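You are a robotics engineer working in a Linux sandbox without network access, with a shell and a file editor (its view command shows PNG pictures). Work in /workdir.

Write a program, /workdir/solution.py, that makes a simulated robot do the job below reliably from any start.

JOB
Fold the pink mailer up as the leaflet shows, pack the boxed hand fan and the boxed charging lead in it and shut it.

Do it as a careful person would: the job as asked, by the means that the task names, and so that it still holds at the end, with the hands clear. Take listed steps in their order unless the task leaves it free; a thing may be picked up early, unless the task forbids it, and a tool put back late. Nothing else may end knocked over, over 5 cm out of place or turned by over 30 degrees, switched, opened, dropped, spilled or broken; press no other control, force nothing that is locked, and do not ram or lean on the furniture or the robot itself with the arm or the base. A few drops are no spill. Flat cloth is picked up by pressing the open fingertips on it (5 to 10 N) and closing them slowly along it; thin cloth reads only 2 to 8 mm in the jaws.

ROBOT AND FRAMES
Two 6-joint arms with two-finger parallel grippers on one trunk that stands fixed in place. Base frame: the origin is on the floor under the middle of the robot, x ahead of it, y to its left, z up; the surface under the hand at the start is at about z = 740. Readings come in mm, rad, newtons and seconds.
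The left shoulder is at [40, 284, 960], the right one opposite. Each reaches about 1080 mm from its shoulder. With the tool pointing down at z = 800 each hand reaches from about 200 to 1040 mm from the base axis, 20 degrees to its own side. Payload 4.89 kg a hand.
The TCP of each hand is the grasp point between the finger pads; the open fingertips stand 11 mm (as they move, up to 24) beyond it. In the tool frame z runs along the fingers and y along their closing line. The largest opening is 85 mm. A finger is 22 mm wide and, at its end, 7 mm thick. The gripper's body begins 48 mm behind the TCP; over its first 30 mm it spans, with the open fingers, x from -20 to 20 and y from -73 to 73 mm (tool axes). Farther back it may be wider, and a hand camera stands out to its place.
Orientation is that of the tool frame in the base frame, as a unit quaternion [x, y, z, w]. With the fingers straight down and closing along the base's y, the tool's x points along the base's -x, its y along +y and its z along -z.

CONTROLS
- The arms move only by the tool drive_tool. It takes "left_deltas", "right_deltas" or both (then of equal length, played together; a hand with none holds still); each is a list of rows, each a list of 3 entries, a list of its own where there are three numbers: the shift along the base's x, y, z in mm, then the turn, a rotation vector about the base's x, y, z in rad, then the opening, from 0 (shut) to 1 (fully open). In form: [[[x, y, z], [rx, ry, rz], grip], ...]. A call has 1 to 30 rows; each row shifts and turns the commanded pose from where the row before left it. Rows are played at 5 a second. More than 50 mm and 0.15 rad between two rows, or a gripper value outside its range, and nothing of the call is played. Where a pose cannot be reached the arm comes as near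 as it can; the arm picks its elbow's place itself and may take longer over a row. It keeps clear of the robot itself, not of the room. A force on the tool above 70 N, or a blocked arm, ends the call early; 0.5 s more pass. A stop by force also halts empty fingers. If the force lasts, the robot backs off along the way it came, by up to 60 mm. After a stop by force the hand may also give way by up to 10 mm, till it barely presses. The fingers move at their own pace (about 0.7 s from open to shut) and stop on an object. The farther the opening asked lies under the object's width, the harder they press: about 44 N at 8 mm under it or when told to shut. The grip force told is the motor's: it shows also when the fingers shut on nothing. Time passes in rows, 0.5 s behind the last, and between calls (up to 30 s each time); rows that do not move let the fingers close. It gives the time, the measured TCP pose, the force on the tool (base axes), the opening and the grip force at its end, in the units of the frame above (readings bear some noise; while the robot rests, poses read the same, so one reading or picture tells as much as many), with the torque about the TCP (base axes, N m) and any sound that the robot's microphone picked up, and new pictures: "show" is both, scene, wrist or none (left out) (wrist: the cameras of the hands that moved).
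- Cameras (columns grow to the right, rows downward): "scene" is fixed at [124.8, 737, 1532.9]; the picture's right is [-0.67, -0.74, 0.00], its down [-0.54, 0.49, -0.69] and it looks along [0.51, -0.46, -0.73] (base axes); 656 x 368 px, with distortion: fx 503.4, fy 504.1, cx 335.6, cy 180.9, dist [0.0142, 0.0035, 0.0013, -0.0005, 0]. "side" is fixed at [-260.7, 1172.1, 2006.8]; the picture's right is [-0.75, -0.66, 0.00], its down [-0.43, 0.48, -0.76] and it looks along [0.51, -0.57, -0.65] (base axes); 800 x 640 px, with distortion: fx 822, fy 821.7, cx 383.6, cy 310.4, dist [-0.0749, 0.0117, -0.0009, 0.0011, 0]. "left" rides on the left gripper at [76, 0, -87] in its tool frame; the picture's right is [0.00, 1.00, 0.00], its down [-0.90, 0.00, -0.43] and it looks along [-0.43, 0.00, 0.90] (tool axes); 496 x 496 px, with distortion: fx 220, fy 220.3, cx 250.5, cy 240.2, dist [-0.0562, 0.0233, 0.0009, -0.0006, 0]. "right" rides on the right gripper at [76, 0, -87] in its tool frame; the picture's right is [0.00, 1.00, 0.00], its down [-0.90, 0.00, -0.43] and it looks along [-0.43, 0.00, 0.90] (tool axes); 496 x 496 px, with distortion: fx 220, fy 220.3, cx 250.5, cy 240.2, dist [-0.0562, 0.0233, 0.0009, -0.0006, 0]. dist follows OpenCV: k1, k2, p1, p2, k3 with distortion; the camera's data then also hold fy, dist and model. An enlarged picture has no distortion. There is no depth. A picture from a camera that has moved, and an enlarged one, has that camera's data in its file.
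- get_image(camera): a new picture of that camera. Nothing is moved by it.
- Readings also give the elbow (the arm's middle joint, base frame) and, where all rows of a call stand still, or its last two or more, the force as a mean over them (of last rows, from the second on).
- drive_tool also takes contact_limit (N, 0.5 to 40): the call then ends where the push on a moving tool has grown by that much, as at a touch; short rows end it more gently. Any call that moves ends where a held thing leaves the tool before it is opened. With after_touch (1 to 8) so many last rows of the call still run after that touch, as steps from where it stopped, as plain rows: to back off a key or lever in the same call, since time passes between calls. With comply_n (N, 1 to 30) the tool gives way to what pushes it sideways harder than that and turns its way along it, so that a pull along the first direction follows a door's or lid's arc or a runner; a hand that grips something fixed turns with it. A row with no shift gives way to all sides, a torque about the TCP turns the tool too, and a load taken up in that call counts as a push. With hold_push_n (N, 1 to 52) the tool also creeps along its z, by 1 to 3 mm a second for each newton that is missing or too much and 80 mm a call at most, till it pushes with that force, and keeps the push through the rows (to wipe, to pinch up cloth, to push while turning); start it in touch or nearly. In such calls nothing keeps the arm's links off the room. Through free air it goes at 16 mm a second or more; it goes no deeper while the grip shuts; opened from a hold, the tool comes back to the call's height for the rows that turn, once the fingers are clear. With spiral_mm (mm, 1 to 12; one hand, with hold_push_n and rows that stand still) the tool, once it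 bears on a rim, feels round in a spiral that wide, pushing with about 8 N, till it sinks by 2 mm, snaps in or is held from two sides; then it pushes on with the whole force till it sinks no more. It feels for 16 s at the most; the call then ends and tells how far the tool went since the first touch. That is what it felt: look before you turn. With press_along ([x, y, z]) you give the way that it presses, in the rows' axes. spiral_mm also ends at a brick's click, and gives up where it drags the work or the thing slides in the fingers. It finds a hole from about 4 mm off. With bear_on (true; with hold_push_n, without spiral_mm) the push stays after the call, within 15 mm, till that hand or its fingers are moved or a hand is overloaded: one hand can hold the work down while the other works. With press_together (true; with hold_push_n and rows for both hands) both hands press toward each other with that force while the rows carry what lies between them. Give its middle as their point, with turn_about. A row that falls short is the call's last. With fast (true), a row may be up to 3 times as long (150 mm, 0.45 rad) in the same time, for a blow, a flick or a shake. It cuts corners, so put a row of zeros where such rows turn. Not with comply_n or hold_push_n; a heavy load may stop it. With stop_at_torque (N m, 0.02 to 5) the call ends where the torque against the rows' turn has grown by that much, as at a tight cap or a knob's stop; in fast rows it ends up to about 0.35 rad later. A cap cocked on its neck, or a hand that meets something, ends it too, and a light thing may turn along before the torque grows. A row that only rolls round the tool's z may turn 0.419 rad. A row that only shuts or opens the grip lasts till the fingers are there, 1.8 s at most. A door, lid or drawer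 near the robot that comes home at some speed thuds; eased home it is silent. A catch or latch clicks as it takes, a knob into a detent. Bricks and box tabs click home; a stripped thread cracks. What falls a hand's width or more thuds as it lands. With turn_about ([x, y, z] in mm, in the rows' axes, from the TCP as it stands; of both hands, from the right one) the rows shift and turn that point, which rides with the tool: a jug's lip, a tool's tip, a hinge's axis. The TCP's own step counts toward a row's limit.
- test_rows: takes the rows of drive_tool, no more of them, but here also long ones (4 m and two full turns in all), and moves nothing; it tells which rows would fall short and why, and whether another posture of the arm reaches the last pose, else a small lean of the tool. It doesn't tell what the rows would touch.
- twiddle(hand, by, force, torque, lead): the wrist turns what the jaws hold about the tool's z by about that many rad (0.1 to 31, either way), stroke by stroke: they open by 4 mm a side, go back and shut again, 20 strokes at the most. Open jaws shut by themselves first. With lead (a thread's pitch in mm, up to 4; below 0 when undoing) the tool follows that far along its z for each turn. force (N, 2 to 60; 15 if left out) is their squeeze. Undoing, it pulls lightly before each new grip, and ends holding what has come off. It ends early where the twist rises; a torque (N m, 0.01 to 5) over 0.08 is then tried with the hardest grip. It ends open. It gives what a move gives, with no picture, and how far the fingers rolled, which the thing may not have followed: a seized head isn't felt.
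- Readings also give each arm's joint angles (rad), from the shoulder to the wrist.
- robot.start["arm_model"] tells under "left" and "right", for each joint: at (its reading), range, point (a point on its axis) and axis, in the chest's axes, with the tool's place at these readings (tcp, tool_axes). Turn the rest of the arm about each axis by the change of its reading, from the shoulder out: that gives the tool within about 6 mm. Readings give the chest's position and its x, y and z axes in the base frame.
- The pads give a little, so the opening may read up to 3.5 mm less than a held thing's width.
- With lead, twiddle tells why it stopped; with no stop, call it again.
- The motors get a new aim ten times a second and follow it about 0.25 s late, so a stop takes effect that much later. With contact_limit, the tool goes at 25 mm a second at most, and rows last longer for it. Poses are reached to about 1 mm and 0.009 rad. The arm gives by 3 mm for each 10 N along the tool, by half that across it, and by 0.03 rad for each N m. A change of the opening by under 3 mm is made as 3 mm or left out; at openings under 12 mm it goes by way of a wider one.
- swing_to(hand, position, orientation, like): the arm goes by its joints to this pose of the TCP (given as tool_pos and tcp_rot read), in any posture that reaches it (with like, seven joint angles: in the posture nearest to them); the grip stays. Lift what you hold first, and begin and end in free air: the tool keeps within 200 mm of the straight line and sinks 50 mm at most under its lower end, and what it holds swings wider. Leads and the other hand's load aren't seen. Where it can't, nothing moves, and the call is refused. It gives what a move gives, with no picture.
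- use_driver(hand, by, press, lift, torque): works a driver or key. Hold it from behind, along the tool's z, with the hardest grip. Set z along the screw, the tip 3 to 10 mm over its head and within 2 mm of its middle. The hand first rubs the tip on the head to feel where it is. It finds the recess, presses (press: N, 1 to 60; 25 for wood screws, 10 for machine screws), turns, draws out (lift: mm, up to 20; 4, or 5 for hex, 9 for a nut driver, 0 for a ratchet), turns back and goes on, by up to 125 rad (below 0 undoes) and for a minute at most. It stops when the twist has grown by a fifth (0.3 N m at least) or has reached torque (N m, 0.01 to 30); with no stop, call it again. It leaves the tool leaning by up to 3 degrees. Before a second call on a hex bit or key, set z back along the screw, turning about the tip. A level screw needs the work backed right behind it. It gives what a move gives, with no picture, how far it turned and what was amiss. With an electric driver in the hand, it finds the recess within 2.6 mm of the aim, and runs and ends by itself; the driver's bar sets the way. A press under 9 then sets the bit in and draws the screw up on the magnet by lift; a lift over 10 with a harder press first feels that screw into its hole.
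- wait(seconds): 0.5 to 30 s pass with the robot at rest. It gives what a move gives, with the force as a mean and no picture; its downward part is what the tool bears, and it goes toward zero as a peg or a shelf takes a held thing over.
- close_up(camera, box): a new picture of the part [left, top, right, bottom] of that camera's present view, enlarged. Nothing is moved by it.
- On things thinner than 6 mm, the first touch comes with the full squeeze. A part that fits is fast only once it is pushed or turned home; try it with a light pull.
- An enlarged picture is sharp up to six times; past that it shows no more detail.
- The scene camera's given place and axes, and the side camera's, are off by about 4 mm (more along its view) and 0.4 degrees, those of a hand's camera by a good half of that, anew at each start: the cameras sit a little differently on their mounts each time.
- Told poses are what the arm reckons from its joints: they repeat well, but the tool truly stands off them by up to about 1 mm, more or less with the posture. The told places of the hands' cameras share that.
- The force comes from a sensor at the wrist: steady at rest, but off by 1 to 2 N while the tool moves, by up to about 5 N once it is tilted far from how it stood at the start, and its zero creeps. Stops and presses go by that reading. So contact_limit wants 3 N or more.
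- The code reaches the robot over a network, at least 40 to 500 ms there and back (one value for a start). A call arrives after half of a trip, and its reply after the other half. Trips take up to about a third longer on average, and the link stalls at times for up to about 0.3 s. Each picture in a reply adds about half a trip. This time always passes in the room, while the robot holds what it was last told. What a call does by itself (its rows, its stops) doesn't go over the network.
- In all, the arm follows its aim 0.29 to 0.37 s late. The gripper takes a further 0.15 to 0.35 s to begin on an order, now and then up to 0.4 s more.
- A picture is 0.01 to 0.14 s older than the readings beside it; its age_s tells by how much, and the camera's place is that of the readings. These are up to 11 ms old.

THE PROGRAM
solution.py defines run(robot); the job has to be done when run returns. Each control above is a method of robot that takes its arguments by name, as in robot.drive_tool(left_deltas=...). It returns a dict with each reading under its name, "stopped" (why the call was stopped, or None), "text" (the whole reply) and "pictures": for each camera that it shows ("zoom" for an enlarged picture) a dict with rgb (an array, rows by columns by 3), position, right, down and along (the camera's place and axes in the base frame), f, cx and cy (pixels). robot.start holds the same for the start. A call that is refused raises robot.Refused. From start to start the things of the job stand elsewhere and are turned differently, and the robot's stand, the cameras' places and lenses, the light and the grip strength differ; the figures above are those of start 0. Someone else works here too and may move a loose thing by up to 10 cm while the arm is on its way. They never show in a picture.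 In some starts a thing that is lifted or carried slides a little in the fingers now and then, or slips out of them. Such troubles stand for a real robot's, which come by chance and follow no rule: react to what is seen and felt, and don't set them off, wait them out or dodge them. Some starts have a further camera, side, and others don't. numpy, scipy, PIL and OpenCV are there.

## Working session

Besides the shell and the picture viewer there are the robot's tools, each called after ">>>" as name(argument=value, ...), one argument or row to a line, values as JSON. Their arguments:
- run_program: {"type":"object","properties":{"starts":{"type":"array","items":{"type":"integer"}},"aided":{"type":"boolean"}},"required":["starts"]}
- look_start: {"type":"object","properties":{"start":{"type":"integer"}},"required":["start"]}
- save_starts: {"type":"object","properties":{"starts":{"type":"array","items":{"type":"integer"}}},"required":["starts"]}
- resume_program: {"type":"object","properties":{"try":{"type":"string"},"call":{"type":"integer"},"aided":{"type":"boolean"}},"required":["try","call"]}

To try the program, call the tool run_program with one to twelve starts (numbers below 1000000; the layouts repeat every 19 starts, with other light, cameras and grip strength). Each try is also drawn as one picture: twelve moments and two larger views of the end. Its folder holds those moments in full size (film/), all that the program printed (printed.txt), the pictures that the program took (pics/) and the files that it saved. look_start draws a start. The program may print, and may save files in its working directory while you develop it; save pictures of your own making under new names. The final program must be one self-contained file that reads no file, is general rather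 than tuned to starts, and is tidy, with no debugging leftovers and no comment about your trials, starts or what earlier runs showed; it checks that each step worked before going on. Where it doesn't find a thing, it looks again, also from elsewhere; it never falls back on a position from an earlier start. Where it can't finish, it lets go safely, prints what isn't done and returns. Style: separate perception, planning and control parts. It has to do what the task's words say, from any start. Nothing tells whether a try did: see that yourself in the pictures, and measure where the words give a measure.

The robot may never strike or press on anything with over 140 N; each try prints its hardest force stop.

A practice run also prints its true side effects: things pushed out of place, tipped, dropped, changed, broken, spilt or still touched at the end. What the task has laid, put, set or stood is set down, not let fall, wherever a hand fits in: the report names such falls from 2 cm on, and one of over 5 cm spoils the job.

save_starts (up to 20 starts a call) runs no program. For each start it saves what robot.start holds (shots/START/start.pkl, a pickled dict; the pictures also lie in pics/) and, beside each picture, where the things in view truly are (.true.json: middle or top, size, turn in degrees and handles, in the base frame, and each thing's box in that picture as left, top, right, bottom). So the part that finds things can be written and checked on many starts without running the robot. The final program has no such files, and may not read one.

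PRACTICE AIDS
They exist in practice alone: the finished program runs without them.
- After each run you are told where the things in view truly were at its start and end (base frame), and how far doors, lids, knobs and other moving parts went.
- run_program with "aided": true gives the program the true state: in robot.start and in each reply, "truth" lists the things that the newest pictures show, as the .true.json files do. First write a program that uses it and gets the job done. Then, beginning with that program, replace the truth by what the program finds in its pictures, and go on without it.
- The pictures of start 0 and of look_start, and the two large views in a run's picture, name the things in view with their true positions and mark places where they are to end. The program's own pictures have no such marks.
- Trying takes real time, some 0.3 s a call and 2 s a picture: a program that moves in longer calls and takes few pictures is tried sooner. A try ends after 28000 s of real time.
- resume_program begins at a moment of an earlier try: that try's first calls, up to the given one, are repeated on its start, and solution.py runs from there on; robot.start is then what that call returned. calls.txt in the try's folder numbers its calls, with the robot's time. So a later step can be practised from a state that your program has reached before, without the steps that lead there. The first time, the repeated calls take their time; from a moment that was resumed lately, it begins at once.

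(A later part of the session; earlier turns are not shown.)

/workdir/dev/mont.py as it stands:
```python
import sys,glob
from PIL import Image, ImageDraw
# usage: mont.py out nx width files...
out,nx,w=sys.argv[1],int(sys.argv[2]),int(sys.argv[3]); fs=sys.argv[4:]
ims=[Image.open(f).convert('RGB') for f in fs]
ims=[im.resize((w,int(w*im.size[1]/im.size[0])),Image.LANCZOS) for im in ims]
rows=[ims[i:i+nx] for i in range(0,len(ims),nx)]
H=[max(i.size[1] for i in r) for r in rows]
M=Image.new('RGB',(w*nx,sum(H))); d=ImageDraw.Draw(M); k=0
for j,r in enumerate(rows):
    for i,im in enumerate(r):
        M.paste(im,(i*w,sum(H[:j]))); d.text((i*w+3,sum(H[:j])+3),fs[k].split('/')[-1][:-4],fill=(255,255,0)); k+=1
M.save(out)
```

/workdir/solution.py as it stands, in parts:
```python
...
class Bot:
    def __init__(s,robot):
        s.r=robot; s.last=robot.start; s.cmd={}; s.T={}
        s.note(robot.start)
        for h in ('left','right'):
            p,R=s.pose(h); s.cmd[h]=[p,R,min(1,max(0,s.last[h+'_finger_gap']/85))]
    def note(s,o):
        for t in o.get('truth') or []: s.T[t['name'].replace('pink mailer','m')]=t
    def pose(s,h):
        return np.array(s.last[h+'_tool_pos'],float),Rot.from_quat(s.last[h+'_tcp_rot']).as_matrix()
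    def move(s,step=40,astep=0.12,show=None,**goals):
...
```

View /workdir/pics/a.png

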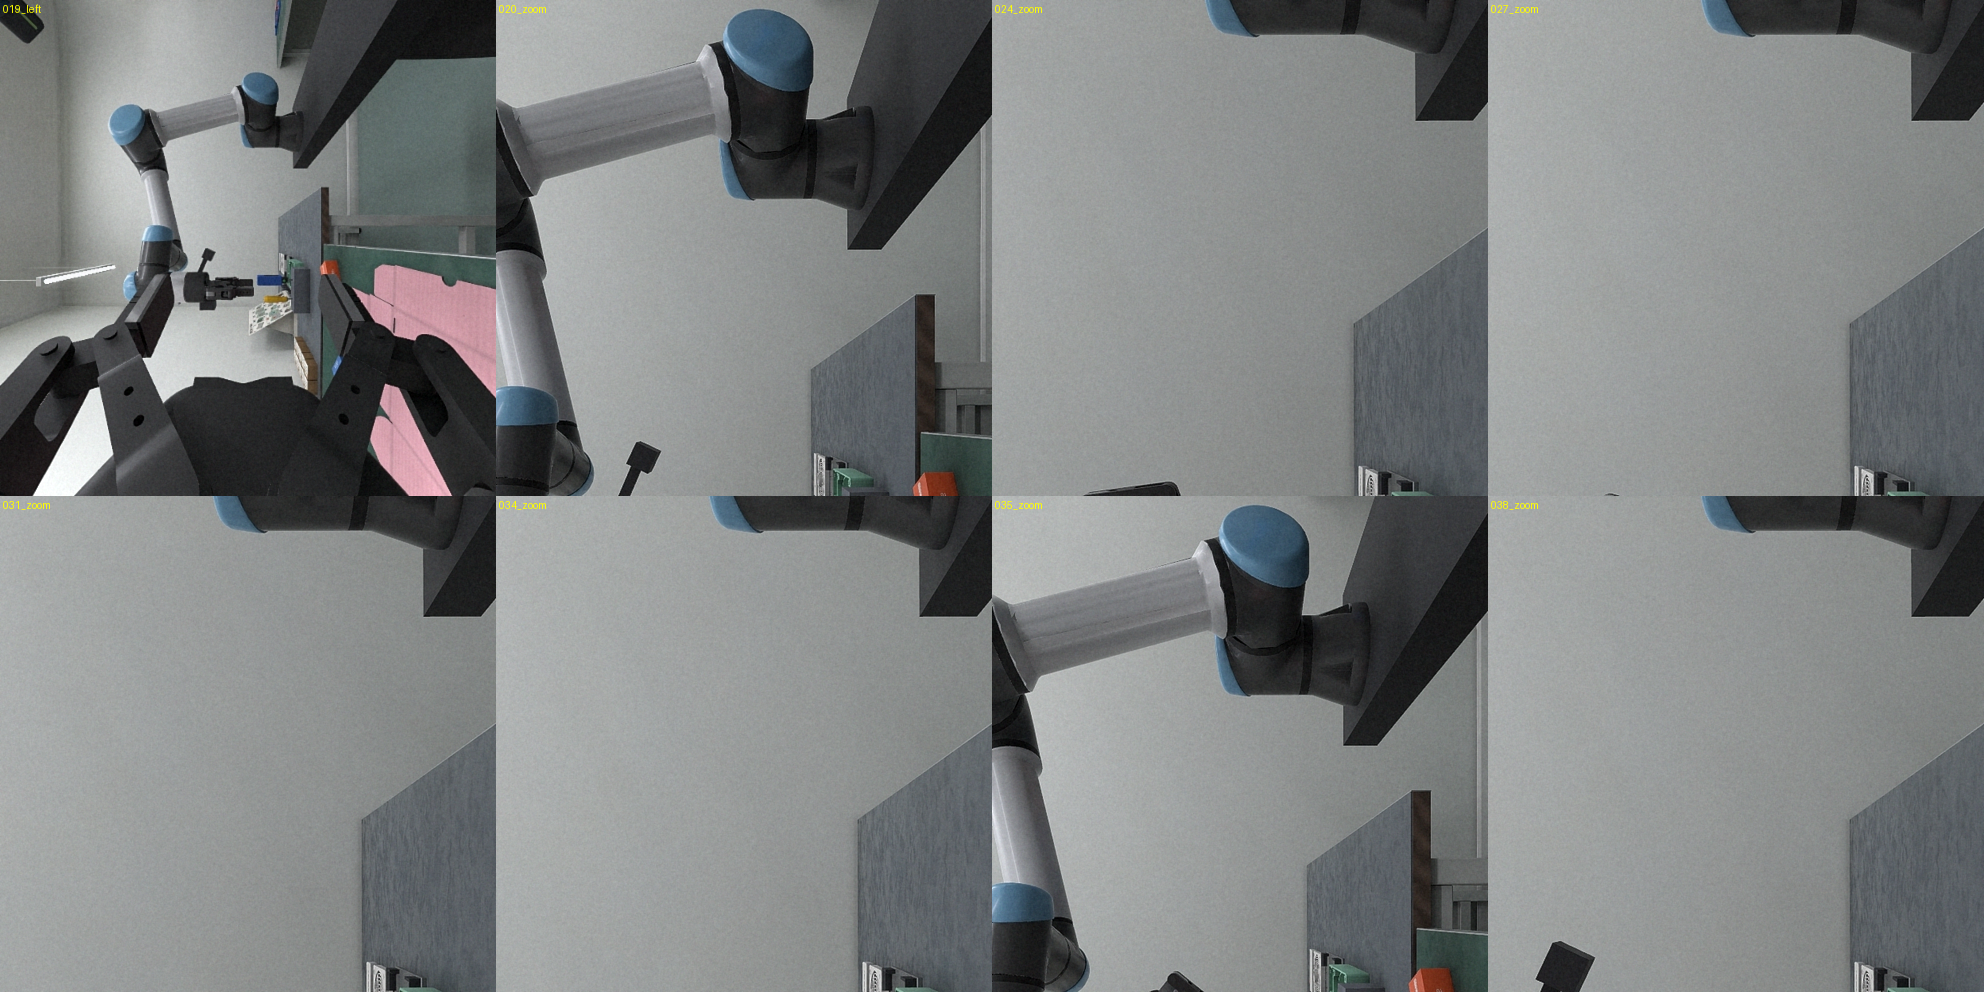

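```bash
cd /workdir/dev; pip list 2>/dev/null | head -40; which gcc g++; cat > lib0.py <<'EOF'
import numpy as np, json, pickle
from scipy.spatial.transform import Rotation as Rot
np.set_printoptions(precision=1, suppress=True, linewidth=200)
def unit(v):
    v=np.asarray(v,float); return v/np.linalg.norm(v)
def axes(z,x):
    z=unit(z); x=np.asarray(x,float); x=unit(x-z*(x@z)); return np.column_stack([x,np.cross(z,x),z])
LOG=open('log.txt','w')
def log(*a):
    print(*a,file=LOG); LOG.flush()
class Bot:
    def __init__(s,robot):
        s.r=robot; s.last=robot.start; s.cmd={}; s.T={}; s.cams={}
        s.note(robot.start)
        if 'left_tool_pos' not in s.last: s.last=robot.wait(seconds=0.5)
        for h in ('left','right'):
            p,R=s.pose(h); s.cmd[h]=[p,R,min(1,max(0,s.last[h+'_finger_gap']/85))]
    def note(s,o):
        s.now={t['name'].replace('pink mailer','m'):t for t in o.get('truth') or []}
        s.T.update(s.now)
        for c,p in o.get('pictures',{}).items(): s.cams[c]=p
    def ang(s):
        m=s.T['m']
        return f"m{m['centre']} {m['yaw']} t{m['tilt']} "+' '.join(''.join(w[0] for w in n.split()[1:]).upper()+f"={t['now']:.0f}" for n,t in sorted(s.now.items()) if n.startswith('m ') and 'now' in t and abs(t['now'])>0)
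    def pose(s,h):
        return np.array(s.last[h+'_tool_pos'],float),Rot.from_quat(s.last[h+'_tcp_rot']).as_matrix()
    def force(s,h): return np.array(s.last[h+'_wrist_force'],float)
    def zoom(s,cam,p,size):
        if cam in ('left','right'):
            t,R=s.pose(cam); pos=t+R@[76,0,-87]; A=np.array([R@[0,1,0],R@[-0.9027,0,-0.43],R@[-0.43,0,0.9027]]); f,cx,cy=220,248,248; W,H=496,496
        else:
            if cam not in s.cams: s.note(s.r.get_image(camera=cam))
            c=s.cams[cam]; pos=c['position']; A=np.array([c['right'],c['down'],c['along']]); f,cx,cy=c['f'],c['cx'],c['cy']; H,W=c['rgb'].shape[:2]
        v=A@(np.asarray(p)-pos); u,w,r=cx+f*v[0]/v[2],cy+f*v[1]/v[2],f*size/2/v[2]
        o=s.r.close_up(camera=cam,box=[int(max(0,u-r)),int(max(0,w-r*H/W)),int(min(W,u+r)),int(min(H,w+r*H/W))]); s.note(o); return o
    def path(s,step=40,astep=0.12,show=None,opts={},**goals):
        rows={h:[] for h in goals}
        for i in range(max(len(v) for v in goals.values())):
            n=1; G={}
            for h,v in goals.items():
                p,R,g=v[min(i,len(v)-1)]
                p0,R0,g0=s.cmd[h]; p=p0 if p is None else np.asarray(p,float); R=R0 if R is None else R; g=g0 if g is None else g
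                rv=Rot.from_matrix(R@R0.T).as_rotvec(); G[h]=(p-p0,rv,g); s.cmd[h]=[p,R,g]
                n=max(n,int(np.ceil(np.linalg.norm(p-p0)/step)),int(np.ceil(np.linalg.norm(rv)/astep)))
            for h,(d,rv,g) in G.items(): rows[h]+=[[(d/n).tolist(),(rv/n).tolist(),float(g)]]*n
        n=len(rows[h])
        for k in range(0,n,30):
            kw={h+'_deltas':rows[h][k:k+30] for h in rows}
            if show and k+30>=n: kw['show']=show
            s.last=s.r.drive_tool(**kw,**opts); s.note(s.last)
            ex={k:v for k,v in s.last.items() if not k.startswith(('left_','right_','chest','left joints','right joints')) and k not in('text','time','truth','pictures') and v is not None}
            if ex: log('   !',ex)
            if s.last['stopped']: break
        for h in goals:
            p,R=s.pose(h)
            if s.last['stopped'] or np.linalg.norm(p-s.cmd[h][0])>8 or 'hold_push_n' in opts: s.cmd[h][:2]=p,R
        return s.last
    def move(s,step=40,astep=0.12,show=None,opts={},**goals):
        return s.path(step,astep,show,opts,**{h:[v] for h,v in goals.items()})
EOF
cat > e1.py <<'EOF'
def run(robot):
    b=Bot(robot)
    m=b.T['m']; a=np.radians(m['yaw']); M=Rot.from_euler('z',a).as_matrix(); c=np.array(m['centre']); c[2]=740
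    Rl=M@axes([0,-0.43,-0.9],[0,-1,0])
    b.move(right=([500,-400,1050],None,None))
    for (x,y) in ((0,-30),(-160,-30),(-100,170),(0,260),(100,170),(160,-30)):
        cam=c+M@[x,y,260]
        if y>100: Rl=M@axes([0,0,-0.9],[0,-1,0]); cam=c+M@[x,y-30,260]
        else: Rl=M@axes([0,-0.43,-0.9],[0,-1,0])
        o=b.move(left=(cam-Rl@[76,0,-87],Rl,1))
        log(b.cmd['left'][0],b.pose('left')[0])
        b.zoom('left',c+M@[x,y,0],270)
    Rr=axes([0,0,-1],[-1,0,0])
    b.move(left=([600,330,1000],axes([0,0,-1],[-1,0,0]),1))
    Rl=axes([0,-0.9,0],[-1,0,0])
    b.move(left=(np.array([600,300,1000])-Rl@[76,0,-87],Rl,1),right=([600,0,1000],Rr,1))
    b.zoom('left',[600,0,1110],330); log(b.pose('right'))
    Rr=axes([0,0,-1],[0,-1,0])
    for g in (1,0.5,0):
        b.move(right=(None,Rr,g)); o=b.move(right=(None,Rr,g)); log(o['right_finger_gap'],b.pose('right')[0])
        b.zoom('left',[600,0,1060],200)
    b.zoom('left',[600,0,1010],100)
    b.move(right=(None,axes([0,0,-1],[-1,0,0]),0))
    b.zoom('left',[600,0,1010],100)
EOF
cat lib0.py e1.py > ../solution.py
```

```text
which: no gcc in (/usr/local/sbin:/usr/local/bin:/usr/sbin:/usr/bin:/sbin:/bin)
which: no g++ in (/usr/local/sbin:/usr/local/bin:/usr/sbin:/usr/bin:/sbin:/bin)
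```

>>> run_program(
  starts=[3],
  aided=true,
)

```text
start 3: the program ran to its end; ended at 49 s after 28 calls; force stops 0; side effects: none; picture: runs/004_start3/film.png
truly, at the start (base frame, mm): pink mailer middle [589.0, 142.0, 741.0], turned -85.0 degrees; boxed hand fan middle [652.0, -192.0, 758.0], turned 171.0 degrees; pink mailer inside top [593.0, 142.0, 743.0], turned -85.0 degrees; boxed charging lead middle [903.0, -57.0, 749.0], turned 30.0 degrees; electric cross screwdriver middle [613.0, -471.0, 899.0], turned 0.0 degrees; cross screwdriver middle [698.0, -471.0, 841.0], turned 0.0 degrees; way bar (green end pushed in: it drives in; red: o middle [613.0, -476.0, 848.0], slid to 5.0 (shut -5.0, open 5.0); pink mailer left outer wall middle [576.0, 287.0, 741.0], turned to -0.0 degrees (shut 90.0, open 0.0); pink mailer left back ear middle [680.0, 285.0, 741.0], turned to 0.0 degrees (shut 90.0, open 0.0); pink mailer left wall top middle [573.0, 328.0, 741.0], turned to 0.0 degrees (shut 90.0, open 0.0); pink mailer left inner wall middle [569.0, 368.0, 741.0], turned to 0.0 degrees (shut 90.0, open 0.0); electric cross screwdriver shaft middle [613.0, -470.0, 795.0], turned to -0.0 degrees (shut 0.0, open 360.0); pink mailer right inner wall middle [609.0, -85.0, 741.0], turned to 0.0 degrees (shut 90.0, open 0.0); pink mailer back wall middle [693.0, 151.0, 741.0], turned to -0.0 degrees (shut 90.0, open 0.0); pink mailer left front ear middle [475.0, 267.0, 741.0], turned to -0.0 degrees (shut 90.0, open 0.0); pink mailer left lid wing middle [784.0, 284.0, 741.0], turned to 0.0 degrees (shut 90.0, open 0.0)
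truly, at the end (base frame, mm): pink mailer middle [589.0, 142.0, 741.0], turned -85.0 degrees; boxed hand fan middle [652.0, -192.0, 758.0], turned 171.0 degrees; pink mailer inside top [593.0, 142.0, 743.0], turned -85.0 degrees; boxed charging lead middle [903.0, -57.0, 749.0], turned 30.0 degrees; pink mailer right outer wall middle [602.0, -4.0, 741.0], turned to -0.0 degrees (shut 90.0, open 0.0); pink mailer right wall top middle [605.0, -45.0, 741.0], turned to 0.0 degrees (shut 90.0, open 0.0); pink mailer back wall middle [693.0, 151.0, 741.0], turned to -0.0 degrees (shut 90.0, open 0.0); pink mailer left back ear middle [680.0, 285.0, 741.0], turned to 0.0 degrees (shut 90.0, open 0.0); pink mailer right inner wall middle [609.0, -85.0, 741.0], turned to 0.0 degrees (shut 90.0, open 0.0); pink mailer right front ear middle [498.0, -2.0, 741.0], turned to -0.0 degrees (shut 90.0, open 0.0); pink mailer right back ear middle [703.0, 16.0, 741.0], turned to 0.0 degrees (shut 90.0, open 0.0); pink mailer left outer wall middle [576.0, 287.0, 741.0], turned to -0.0 degrees (shut 90.0, open 0.0); pink mailer lid middle [795.0, 159.0, 741.0], turned to -0.0 degrees (shut 90.0, open 0.0); pink mailer left lid wing middle [784.0, 284.0, 741.0], turned to 0.0 degrees (shut 90.0, open 0.0); pink mailer left wall top middle [573.0, 328.0, 741.0], turned to 0.0 degrees (shut 90.0, open 0.0); pink mailer front wall middle [486.0, 133.0, 741.0], turned to 0.0 degrees (shut 90.0, open 0.0)
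truly, parts that move: way bar (green end pushed in: it drives in; red: o slides from -5 (shut) to 5 (open) mm: 5 at the start, 5 to 5 on the way, 5 at the end; pink mailer left outer wall turns from 90 (shut) to 0 (open) degrees: -0 at the start, -0 to -0 on the way, -0 at the end; pink mailer left back ear turns from 90 (shut) to 0 (open) degrees: 0 at the start, 0 to 0 on the way, 0 at the end; pink mailer left wall top turns from 90 (shut) to 0 (open) degrees: 0 at the start, 0 to 0 on the way, 0 at the end; pink mailer left inner wall turns from 90 (shut) to 0 (open) degrees: 0 at the start, 0 to 0 on the way, 0 at the end; electric cross screwdriver shaft turns from 0 (shut) to 360 (open) degrees: -0 at the start, -0 to -0 on the way, -0 at the end; pink mailer right inner wall turns from 90 (shut) to 0 (open) degrees: 0 at the start, 0 to 0 on the way, 0 at the end; pink mailer back wall turns from 90 (shut) to 0 (open) degrees: -0 at the start, -0 to -0 on the way, -0 at the end
```

```bash
cd /workdir; ls runs/*start3/ ; ls runs/*start3/pics/*.png; cat runs/*start3/log.txt | cut -c1-600
```

```text
calls.txt
film
film.png
log.txt
pics
printed.txt
solution.py
runs/004_start3/pics/000_left.png
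runs/004_start3/pics/000_right.png
runs/004_start3/pics/000_scene.png
runs/004_start3/pics/000_side.png
runs/004_start3/pics/004_zoom.png
runs/004_start3/pics/006_zoom.png
runs/004_start3/pics/009_zoom.png
runs/004_start3/pics/011_zoom.png
runs/004_start3/pics/014_zoom.png
runs/004_start3/pics/016_zoom.png
runs/004_start3/pics/020_zoom.png
runs/004_start3/pics/025_zoom.png
runs/004_start3/pics/028_zoom.png
runs/004_start3/pics/032_zoom.png
runs/004_start3/pics/033_zoom.png
runs/004_start3/pics/036_zoom.png
[590.1 142.1 888.7] [590.9 142.1 889.1]
[576.1 301.5 888.7] [576.5 301.9 889. ]
[795.5 260.4 913. ] [795.8 260.1 912.7]
[893.8 168.7 913. ] [894.3 169.5 913.1]
[812.9  61.2 913. ] [813.   62.2 914. ]
[604.  -17.3 888.7] [603.8 -16.7 889.8]
(array([599.7,  -0.1, 999.2]), array([[-1.,  0.,  0.],
       [ 0.,  1.,  0.],
       [ 0.,  0., -1.]]))
85.3 [599.8  -0.1 999.2]
42.9 [599.8  -0.1 999.2]
0.0 [599.8  -0.1 999.2]
```

```bash
cd /workdir; cat > dev/camlib.py <<'EOF'
import numpy as np, cv2, json
def load(f):
    c=json.load(open(f[:-4]+'.json')); c={k:(np.array(v) if isinstance(v,list) else v) for k,v in c.items()}
    c['rgb']=cv2.imread(f)[...,::-1].copy(); return c
def project(c,P):
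    d=np.asarray(P,float)-c['position']; z=d@c['along']; x=d@c['right']/z; y=d@c['down']/z
    if c.get('dist') is not None:
        k1,k2,p1,p2,k3=c['dist']; r=x*x+y*y; k=1+r*(k1+r*(k2+r*k3))
        x,y=x*k+2*p1*x*y+p2*(r+2*x*x),y*k+p1*(r+2*y*y)+2*p2*x*y
    return np.stack([c['cx']+c['f']*x,c['cy']+c.get('fy',c['f'])*y],-1)
def ortho(c,o,ex,ey,xr,yr,s):
    X,Y=np.meshgrid(np.arange(xr[0],xr[1],1/s),np.arange(yr[1],yr[0],-1/s))
    uv=project(c,np.asarray(o)+X[...,None]*np.asarray(ex)+Y[...,None]*np.asarray(ey)).astype(np.float32)
    return cv2.remap(c['rgb'],uv[...,0],uv[...,1],cv2.INTER_LINEAR),uv
def grid(im,xr,yr,s,d=20):
    im=im.copy(); o=im.copy()
    for x in range(int(np.ceil(xr[0]/d))*d,xr[1],d):
        u=int((x-xr[0])*s); cv2.line(o,(u,0),(u,im.shape[0]),(0,255,255),1)
    for y in range(int(np.ceil(yr[0]/d))*d,yr[1],d):
        v=int((yr[1]-y)*s); cv2.line(o,(0,v),(im.shape[1],v),(0,255,255),1)
    im=cv2.addWeighted(im,0.8,o,0.2,0)
    for x in range(int(np.ceil(xr[0]/d))*d,xr[1],d): cv2.putText(im,str(x),(int((x-xr[0])*s)-10,10),0,0.35,(255,255,0),1)
    for y in range(int(np.ceil(yr[0]/d))*d,yr[1],d): cv2.putText(im,str(y),(0,int((yr[1]-y)*s)+3),0,0.35,(255,255,0),1)
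    return im
EOF
cd dev; python3 -c "
from camlib import *
P='../runs/004_start3/pics/'
a=np.radians(-85); ex=np.array([np.cos(a),np.sin(a),0]); ey=np.array([-np.sin(a),np.cos(a),0])
best=None; xr,yr,s=(-290,290),(-165,365),2.4
for n in (4,6,9,11,14,16):
    im,uv=ortho(load(P+f'{n:03d}_zoom.png'),[589,142,743],ex,ey,xr,yr,s)
    d=np.abs(uv-248).max(-1)+ (im.max(-1)<45)*200+(np.abs(uv-248).max(-1)>246)*1000
    if best is None: best,out=d,im
    else: m=d<best; out[m]=im[m]; best=np.minimum(best,d)
cv2.imwrite('../pics/a.png',grid(out,xr,yr,s)[...,::-1])
L=[]
for n,xr,yr,s,d,y in ((20,(-110,110),(-40,280),2,20,0),(25,(-90,90),(-40,120),4,10,15),(28,(-70,70),(-40,120),4,10,15),(32,(-70,70),(-40,120),4,10,15),(33,(-45,45),(-30,50),8,10,11),(36,(-30,30),(-30,50),8,10,7)):
    im,_=ortho(load(P+f'{n:03d}_zoom.png'),[599.8,y,999.2],[1,0,0],[0,0,1],xr,yr,s); im=(255*(im/255.)**0.6).astype(np.uint8); L.append(grid(im,xr,yr,s,d))
A,B=np.hstack(L[:3]),np.hstack(L[3:]); w=max(A.shape[1],B.shape[1])
cv2.imwrite('../pics/b.png',np.vstack([np.pad(q,((0,0),(0,w-q.shape[1]),(0,0))) for q in (A,B)])[...,::-1])
"
```

```text
(no output)
```

View /workdir/pics/a.png

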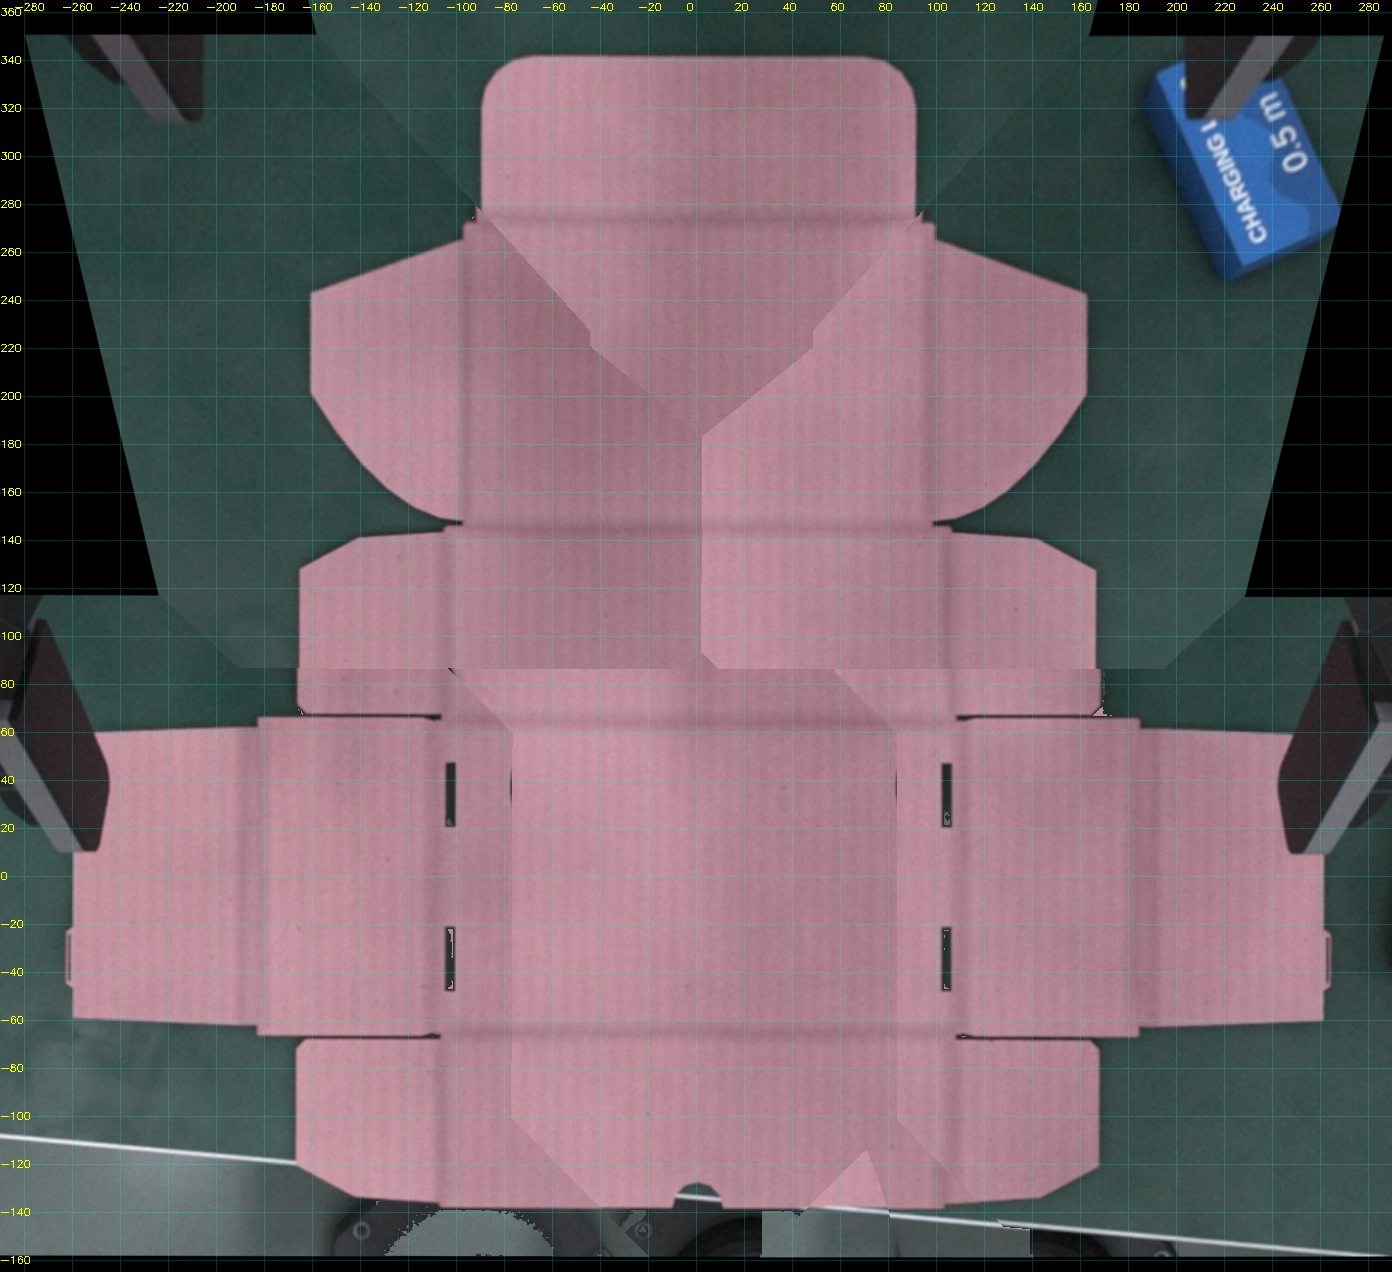

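View /workdir/pics/b.png

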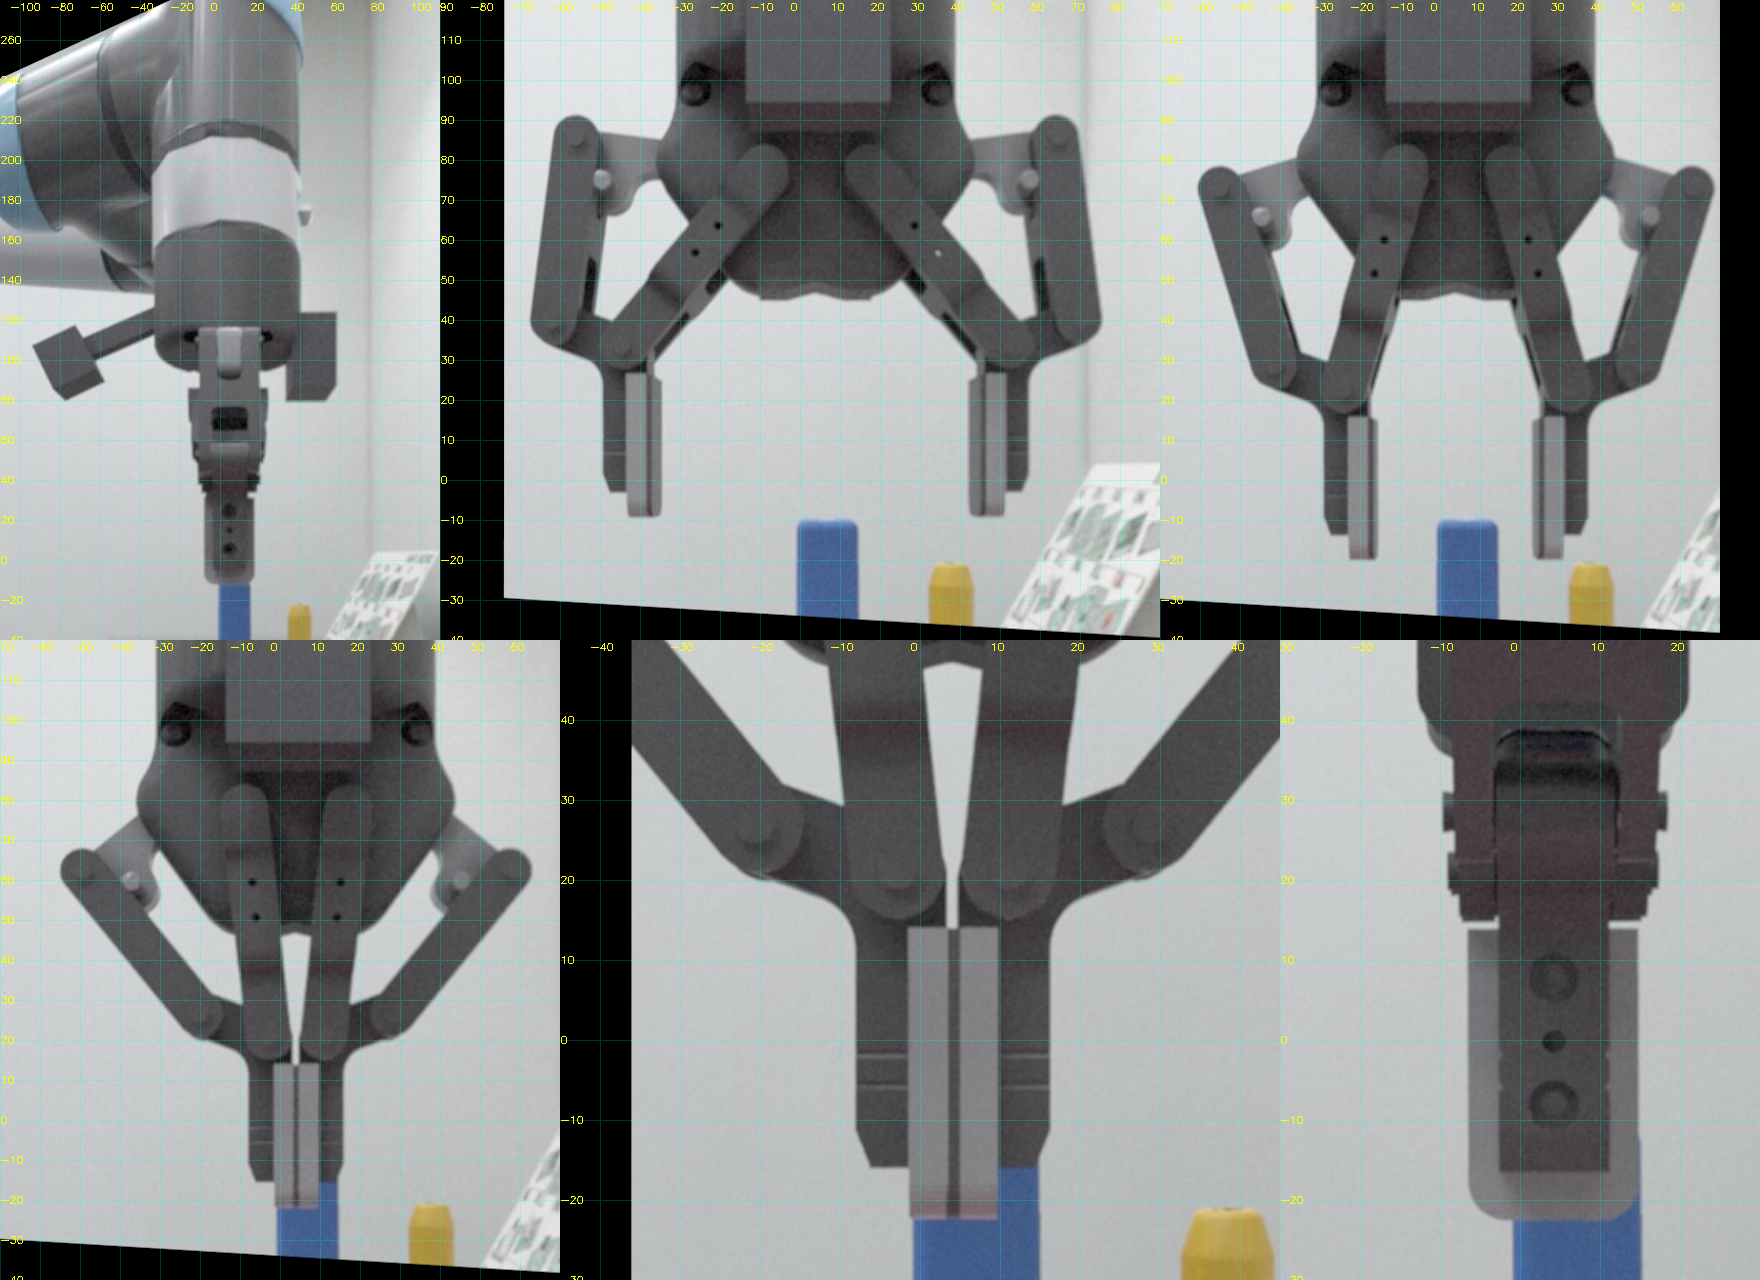

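```bash
cd /workdir/dev; cat >> lib0.py <<'EOF'
def tipz(g): return 11+np.sqrt(57.5**2-(37-42.5*(1-g))**2)-44
sin=lambda d:np.sin(np.radians(d)); cos=lambda d:np.cos(np.radians(d))
class Fr:
    def __init__(s,b):
        m=b.T['m']; s.M=Rot.from_euler('z',m['yaw'],degrees=True).as_matrix(); s.c=np.array(m['centre'],float); s.c[2]=740
    def __call__(s,p,R,g,pt=None):
        R=s.M@R; pt=[0,0,tipz(g)] if pt is None else pt
        return (s.c+s.M@np.asarray(p,float)-R@np.asarray(pt,float),R,g)
    def w(s,p): return s.c+s.M@np.asarray(p,float)
    def at(s,b,h,pt=None):
        p,R=b.pose(h); pt=[0,0,tipz(b.cmd[h][2])] if pt is None else pt
        return s.M.T@(p+R@np.asarray(pt,float)-s.c)
    def rep(s,b,tag,ptl=None,ptr=None):
        log(f"{tag:10s} L",s.at(b,'left',ptl),s.M.T@b.force('left'),'R',s.at(b,'right',ptr),s.M.T@b.force('right'),b.ang())
EOF
cat > e2.py <<'EOF'
def run(robot):
    b=Bot(robot); F=Fr(b)
    Rr=axes([-sin(25),0,-cos(25)],[1,0,0]); Rl=axes([0,sin(8),-cos(8)],[-1,0,0]); A=[0,-42.5,11]
    b.move(left=F([-50,-150,80],Rl,1,A),right=F([70,30,80],Rr,0))
    b.move(left=F([-50,-146,8],Rl,1,A),right=F([70,30,14],Rr,0)); F.rep(b,'near',A)
    b.move(right=F([70,30,0],Rr,0),step=1,opts=dict(contact_limit=6)); F.rep(b,'touchR',A)
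    b.move(right=(None,None,None)); F.rep(b,'still',A)
    b.move(left=F([-50,-146,-4],Rl,1,A),step=0.5,opts=dict(contact_limit=3)); F.rep(b,'touchL',A)
    b.move(left=(None,None,None)); F.rep(b,'still',A)
    p=F.at(b,'left',A); f=b.force('left')[2]; p[2]+=0.3*f
    b.move(left=F(p,Rl,1,A)); F.rep(b,'up',A)
    b.path(right=[(None,None,None)]*5,opts=dict(hold_push_n=15,bear_on=True,press_along=[0,0,-1])); F.rep(b,'bear',A)
    d=(F.M@[0,1,0]).tolist()
    b.path(left=[(None,None,None)]*8,opts=dict(hold_push_n=4,press_along=d,bear_on=True)); F.rep(b,'push',A)
    b.zoom('left',F.w([-50,-140,0]),60)
    p=F.at(b,'left',A); r=-66.5-p[1]
    b.path(left=[F([-50,-66.5-r*cos(a),p[2]+r*sin(a)],Rl,1,A) for a in [0]*3+list(range(2,41,2))],opts=dict(hold_push_n=4,press_along=(F.M@[0,cos(15),-sin(15)]).tolist(),bear_on=True)); F.rep(b,'arc',A)
    b.zoom('left',F.w([-50,-120,40]),100); F.rep(b,'pic',A)
    b.move(left=F([-50,-160,50],Rl,1,A)); F.rep(b,'free',A)
    b.zoom('left',F.w([-50,-120,10]),150); F.rep(b,'pic',A)
EOF
cat lib0.py e2.py > ../solution.py; cat > last.sh <<'EOF'
d=$(ls -d /workdir/runs/* | tail -1); echo $d; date; cut -c1-${W:-260} $d/log.txt; tail -5 $d/printed.txt | cut -c1-300
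fs=$(ls $d/pics/*.png | grep -v '/000_'); [ -n "$fs" ] && python3 /workdir/dev/mont.py /workdir/pics/a.png ${1:-3} ${2:-450} $fs
EOF
```

```text
(no output)
```

>>> run_program(
  starts=[5],
  aided=true,
)

```text
start 5: the program ran to its end; ended at 28 s after 14 calls; force stops 0; side effects: mailer is still touched; picture: runs/005_start5/film.png
truly, at the start (base frame, mm): pink mailer middle [672.0, 166.0, 741.0], turned -92.0 degrees; boxed hand fan middle [630.0, -183.0, 758.0], turned 29.0 degrees; pink mailer inside top [676.0, 166.0, 743.0], turned -92.0 degrees; boxed charging lead middle [839.0, -143.0, 749.0], turned -35.0 degrees; pink mailer left front ear middle [574.0, 305.0, 741.0], turned to -0.0 degrees (shut 90.0, open 0.0); pink mailer left outer wall middle [677.0, 312.0, 741.0], turned to -0.0 degrees (shut 90.0, open 0.0); pink mailer left wall top middle [678.0, 353.0, 741.0], turned to 0.0 degrees (shut 90.0, open 0.0); pink mailer left inner wall middle [680.0, 393.0, 741.0], turned to 0.0 degrees (shut 90.0, open 0.0); electric cross screwdriver middle [663.0, -521.0, 899.0], turned 0.0 degrees; pink mailer right inner wall middle [664.0, -61.0, 741.0], turned to 0.0 degrees (shut 90.0, open 0.0); cross screwdriver middle [748.0, -521.0, 841.0], turned 0.0 degrees; pink mailer right wall top middle [665.0, -21.0, 741.0], turned to 0.0 degrees (shut 90.0, open 0.0); pink mailer front wall middle [568.0, 170.0, 741.0], turned to 0.0 degrees (shut 90.0, open 0.0); way bar (green end pushed in: it drives in; red: o middle [663.0, -526.0, 848.0], slid to 5.0 (shut -5.0, open 5.0); pink mailer left back ear middle [779.0, 298.0, 741.0], turned to 0.0 degrees (shut 90.0, open 0.0); pink mailer right outer wall middle [667.0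, 20.0, 741.0], turned to -0.0 degrees (shut 90.0, open 0.0)
truly, at the end (base frame, mm): pink mailer middle [672.0, 166.0, 741.0], turned -92.0 degrees; boxed hand fan middle [630.0, -183.0, 758.0], turned 29.0 degrees; pink mailer inside top [676.0, 166.0, 743.0], turned -92.0 degrees; boxed charging lead middle [839.0, -143.0, 749.0], turned -35.0 degrees; pink mailer right outer wall middle [667.0, 20.0, 741.0], turned to 0.0 degrees (shut 90.0, open 0.0); pink mailer front wall middle [569.0, 170.0, 742.0], turned to 1.0 degrees (shut 90.0, open 0.0); pink mailer right back ear middle [770.0, 27.0, 742.0], turned to 0.0 degrees (shut 90.0, open 0.0); pink mailer left front ear middle [575.0, 305.0, 742.0], turned to -0.0 degrees (shut 90.0, open 0.0); pink mailer back wall middle [776.0, 162.0, 741.0], turned to 0.0 degrees (shut 90.0, open 0.0); pink mailer right wall top middle [665.0, -20.0, 742.0], turned to -0.0 degrees (shut 90.0, open 0.0); pink mailer right front ear middle [565.0, 35.0, 742.0], turned to 0.0 degrees (shut 90.0, open 0.0); pink mailer right inner wall middle [664.0, -61.0, 742.0], turned to -0.0 degrees (shut 90.0, open 0.0); pink mailer left outer wall middle [678.0, 312.0, 742.0], turned to -0.0 degrees (shut 90.0, open 0.0); pink mailer right lid wing middle [874.0, 33.0, 741.0], turned to 0.0 degrees (shut 90.0, open 0.0); pink mailer left wall top middle [679.0, 353.0, 742.0], turned to -0.0 degrees (shut 90.0, open 0.0); pink mailer lid middle [879.0, 158.0, 742.0], turned to -0.0 degrees (shut 90.0, open 0.0)
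truly, parts that move: pink mailer left front ear turns from 90 (shut) to 0 (open) degrees: -0 at the start, -0 to -0 on the way, -0 at the end; pink mailer left outer wall turns from 90 (shut) to 0 (open) degrees: -0 at the start, -0 to -0 on the way, -0 at the end; pink mailer left wall top turns from 90 (shut) to 0 (open) degrees: 0 at the start, 0 to 0 on the way, -0 at the end; pink mailer left inner wall turns from 90 (shut) to 0 (open) degrees: 0 at the start, 0 to 0 on the way, 0 at the end; pink mailer right inner wall turns from 90 (shut) to 0 (open) degrees: 0 at the start, 0 to 0 on the way, -0 at the end; pink mailer right wall top turns from 90 (shut) to 0 (open) degrees: 0 at the start, 0 to 0 on the way, -0 at the end; pink mailer front wall turns from 90 (shut) to 0 (open) degrees: 0 at the start, 0 to 1 on the way, 1 at the end; way bar (green end pushed in: it drives in; red: o slides from -5 (shut) to 5 (open) mm: 5 at the start, 5 to 5 on the way, 5 at the end
```

```bash
bash /workdir/dev/last.sh
```

```text
/workdir/runs/005_start5
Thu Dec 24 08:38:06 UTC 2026
near       L [ -50.3 -146.8    8. ] [-0.5 -0.9 -0.8] R [70.1 29.7 14.5] [ 0.4 -0.2  0.5] m[672.0, 166.0, 741.0] -92.0 t0 
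   ! {'stopped': "stopped in row 12 (right hand): the force on the tool changed by as much as was asked; the commanded pose now lies on the row's line, as far along as the tool got", 'stopped in row 12 (right hand)': "the force on the tool changed by as much a
touchR     L [ -50.5 -146.7    8.1] [-0.7 -0.9 -1. ] R [70.3 30.2  7.3] [0.6 0.3 1.5] m[672.0, 166.0, 741.0] -92.0 t0 
still      L [ -50.5 -146.7    8.1] [-0.7 -0.8 -1. ] R [70.3 30.2  7.3] [0.5 0.3 0.7] m[672.0, 166.0, 741.0] -92.0 t0 
   ! {'stopped': "stopped in row 17 (left hand): the force on the tool changed by as much as was asked; the commanded pose now lies on the row's line, as far along as the tool got", 'stopped in row 17 (left hand)': "the force on the tool changed by as much as 
touchL     L [ -50.7 -146.5    0.7] [-0.3 -1.  -0.3] R [70.3 30.2  7.3] [0.6 0.  1. ] m[672.0, 166.0, 741.0] -92.0 t0 
still      L [ -50.6 -146.5    0.8] [-0.4 -1.1 -0.3] R [70.3 30.2  7.3] [0.5 0.1 0.6] m[672.0, 166.0, 741.0] -92.0 t0 
up         L [ -50.7 -146.5    0.8] [-0.1 -1.2 -0.3] R [70.3 30.2  7.3] [0.7 0.2 0.8] m[672.0, 166.0, 741.0] -92.0 t0 
bear       L [ -50.6 -146.8    1. ] [-0.3 -1.1 -0.5] R [70.2 30.2  6.8] [ 2.3 -4.2 15.9] m[672.0, 166.0, 741.0] -92.0 t0 
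push       L [ -51.  -143.6    1.4] [-0.8 -1.1 -0.3] R [70.2 30.2  6.8] [ 2.3 -4.  15.6] m[672.0, 166.0, 741.0] -92.0 t0 
arc        L [ -50.3 -111.4   47.1] [-0.5 -0.5 -1.4] R [70.1 30.3  6.8] [ 2.2 -3.5 15.7] m[672.0, 166.0, 741.0] -92.0 t0 FW=1
pic        L [ -50.3 -111.4   47.1] [-0.5 -0.5 -1.4] R [70.1 30.3  6.8] [ 2.2 -3.5 15.7] m[672.0, 166.0, 741.0] -92.0 t0 FW=1
free       L [ -50.4 -157.5   49.6] [-0.7 -0.6 -0.6] R [70.1 30.4  6.8] [ 2.3 -3.3 15. ] m[672.0, 166.0, 741.0] -92.0 t0 FW=1
pic        L [ -50.4 -157.5   49.6] [-0.7 -0.6 -0.6] R [70.1 30.4  6.8] [ 2.3 -3.3 15. ] m[672.0, 166.0, 741.0] -92.0 t0 FW=1
```

View /workdir/pics/a.png

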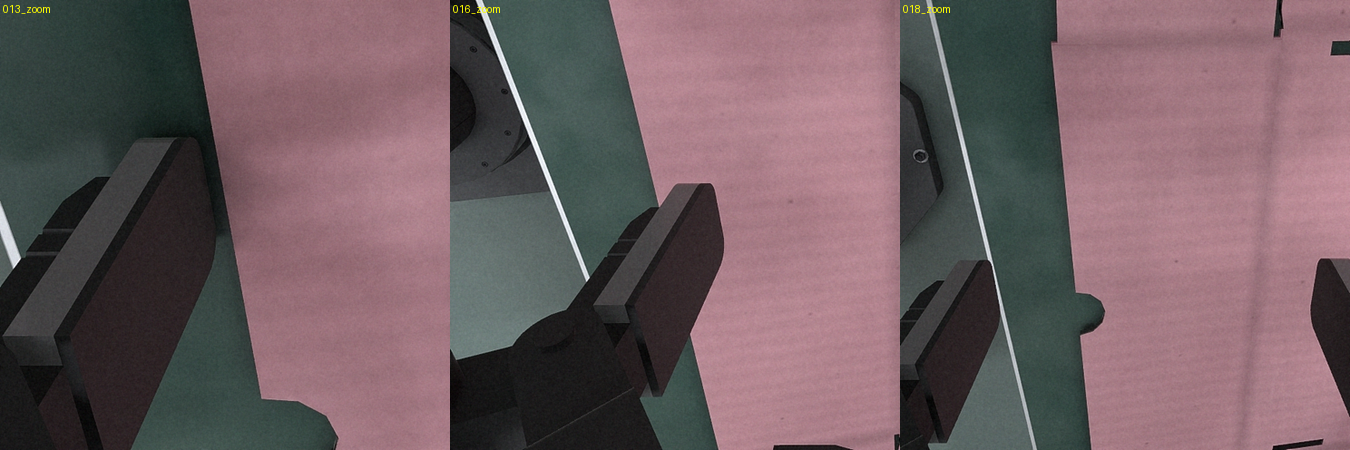

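```bash
cd /workdir/dev; sed -i "s/if ex: log('   !',ex)/if ex: log('   !',str({k:v for k,v in ex.items() if not k.startswith('stopped in')})[:200].replace('the force on the tool changed by as much as was asked; the commanded pose now lies on the row','touch'))/" lib0.py; cat > e2.py <<'EOF'
def run(robot):
    b=Bot(robot); F=Fr(b)
    Rr=axes([-sin(25),0,-cos(25)],[1,0,0]); Rl=axes([0,sin(6),-cos(6)],[-1,0,0]); A=[0,-42.5,11]
    b.move(left=F([-50,-150,80],Rl,1,A),right=F([70,40,80],Rr,0))
    b.move(left=F([-50,-146,5],Rl,1,A),right=F([70,40,10],Rr,0))
    b.move(right=F([70,40,2],Rr,0),step=2)
    b.move(left=F([-50,-146,-4],Rl,1,A),step=0.5,opts=dict(contact_limit=3)); F.rep(b,'touchL',A)
    p=F.at(b,'left',A); p[2]+=0.3; f0=F.M.T@b.force('left'); p[1]=-143
    for i in range(9):
        p[1]+=1; b.move(left=F(p,Rl,1,A)); F.rep(b,'in',A)
        if (F.M.T@b.force('left')-f0)[1]<-3.5: break
    b.zoom('left',F.w([-50,-140,0]),60)
    r=-66.5-p[1]
    for a in (1,2,4,7,10,15,20,25,30,35,40):
        b.move(left=F([-50,-66.5-r*cos(a),p[2]+r*sin(a)],Rl,1,A),step=3); F.rep(b,f'arc{a}',A)
    b.zoom('left',F.w([-50,-120,40]),100)
    b.move(left=F([-50,-160,50],Rl,1,A)); F.rep(b,'free',A)
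    b.zoom('left',F.w([-50,-120,10]),150); F.rep(b,'pic',A)
    Rl=axes([0,sin(45),-cos(45)],[-1,0,0]); A=[0,0,24]
    b.move(left=F([-50,-170,40],Rl,0))
    for top in (60,90,110,130):
        a0=b.T['m front wall']['now']
        if a0<6: break
        P=lambda a:F([-50,-66.5-60*cos(a)-6*sin(a),max(6.5,1.5+60*sin(a)-6*cos(a))],Rl,0)
        b.move(left=F([-50,-170,max(7,60*sin(a0-12)-4)],Rl,0))
        b.move(left=P(a0-12),step=10); F.rep(b,'under',A)
        for a in np.linspace(a0,top,6):
            b.move(left=P(a),step=5); F.rep(b,f'push{a:.0f}',A)
        b.path(left=[P(a) for a in np.linspace(top,a0-10,8)]); F.rep(b,'back',A)
        b.last=robot.wait(seconds=5); b.note(b.last); F.rep(b,'wait',A)
    b.last=robot.wait(seconds=25); b.note(b.last); F.rep(b,'wait',A)
EOF
cat lib0.py e2.py > ../solution.py
```

```text
(no output)
```

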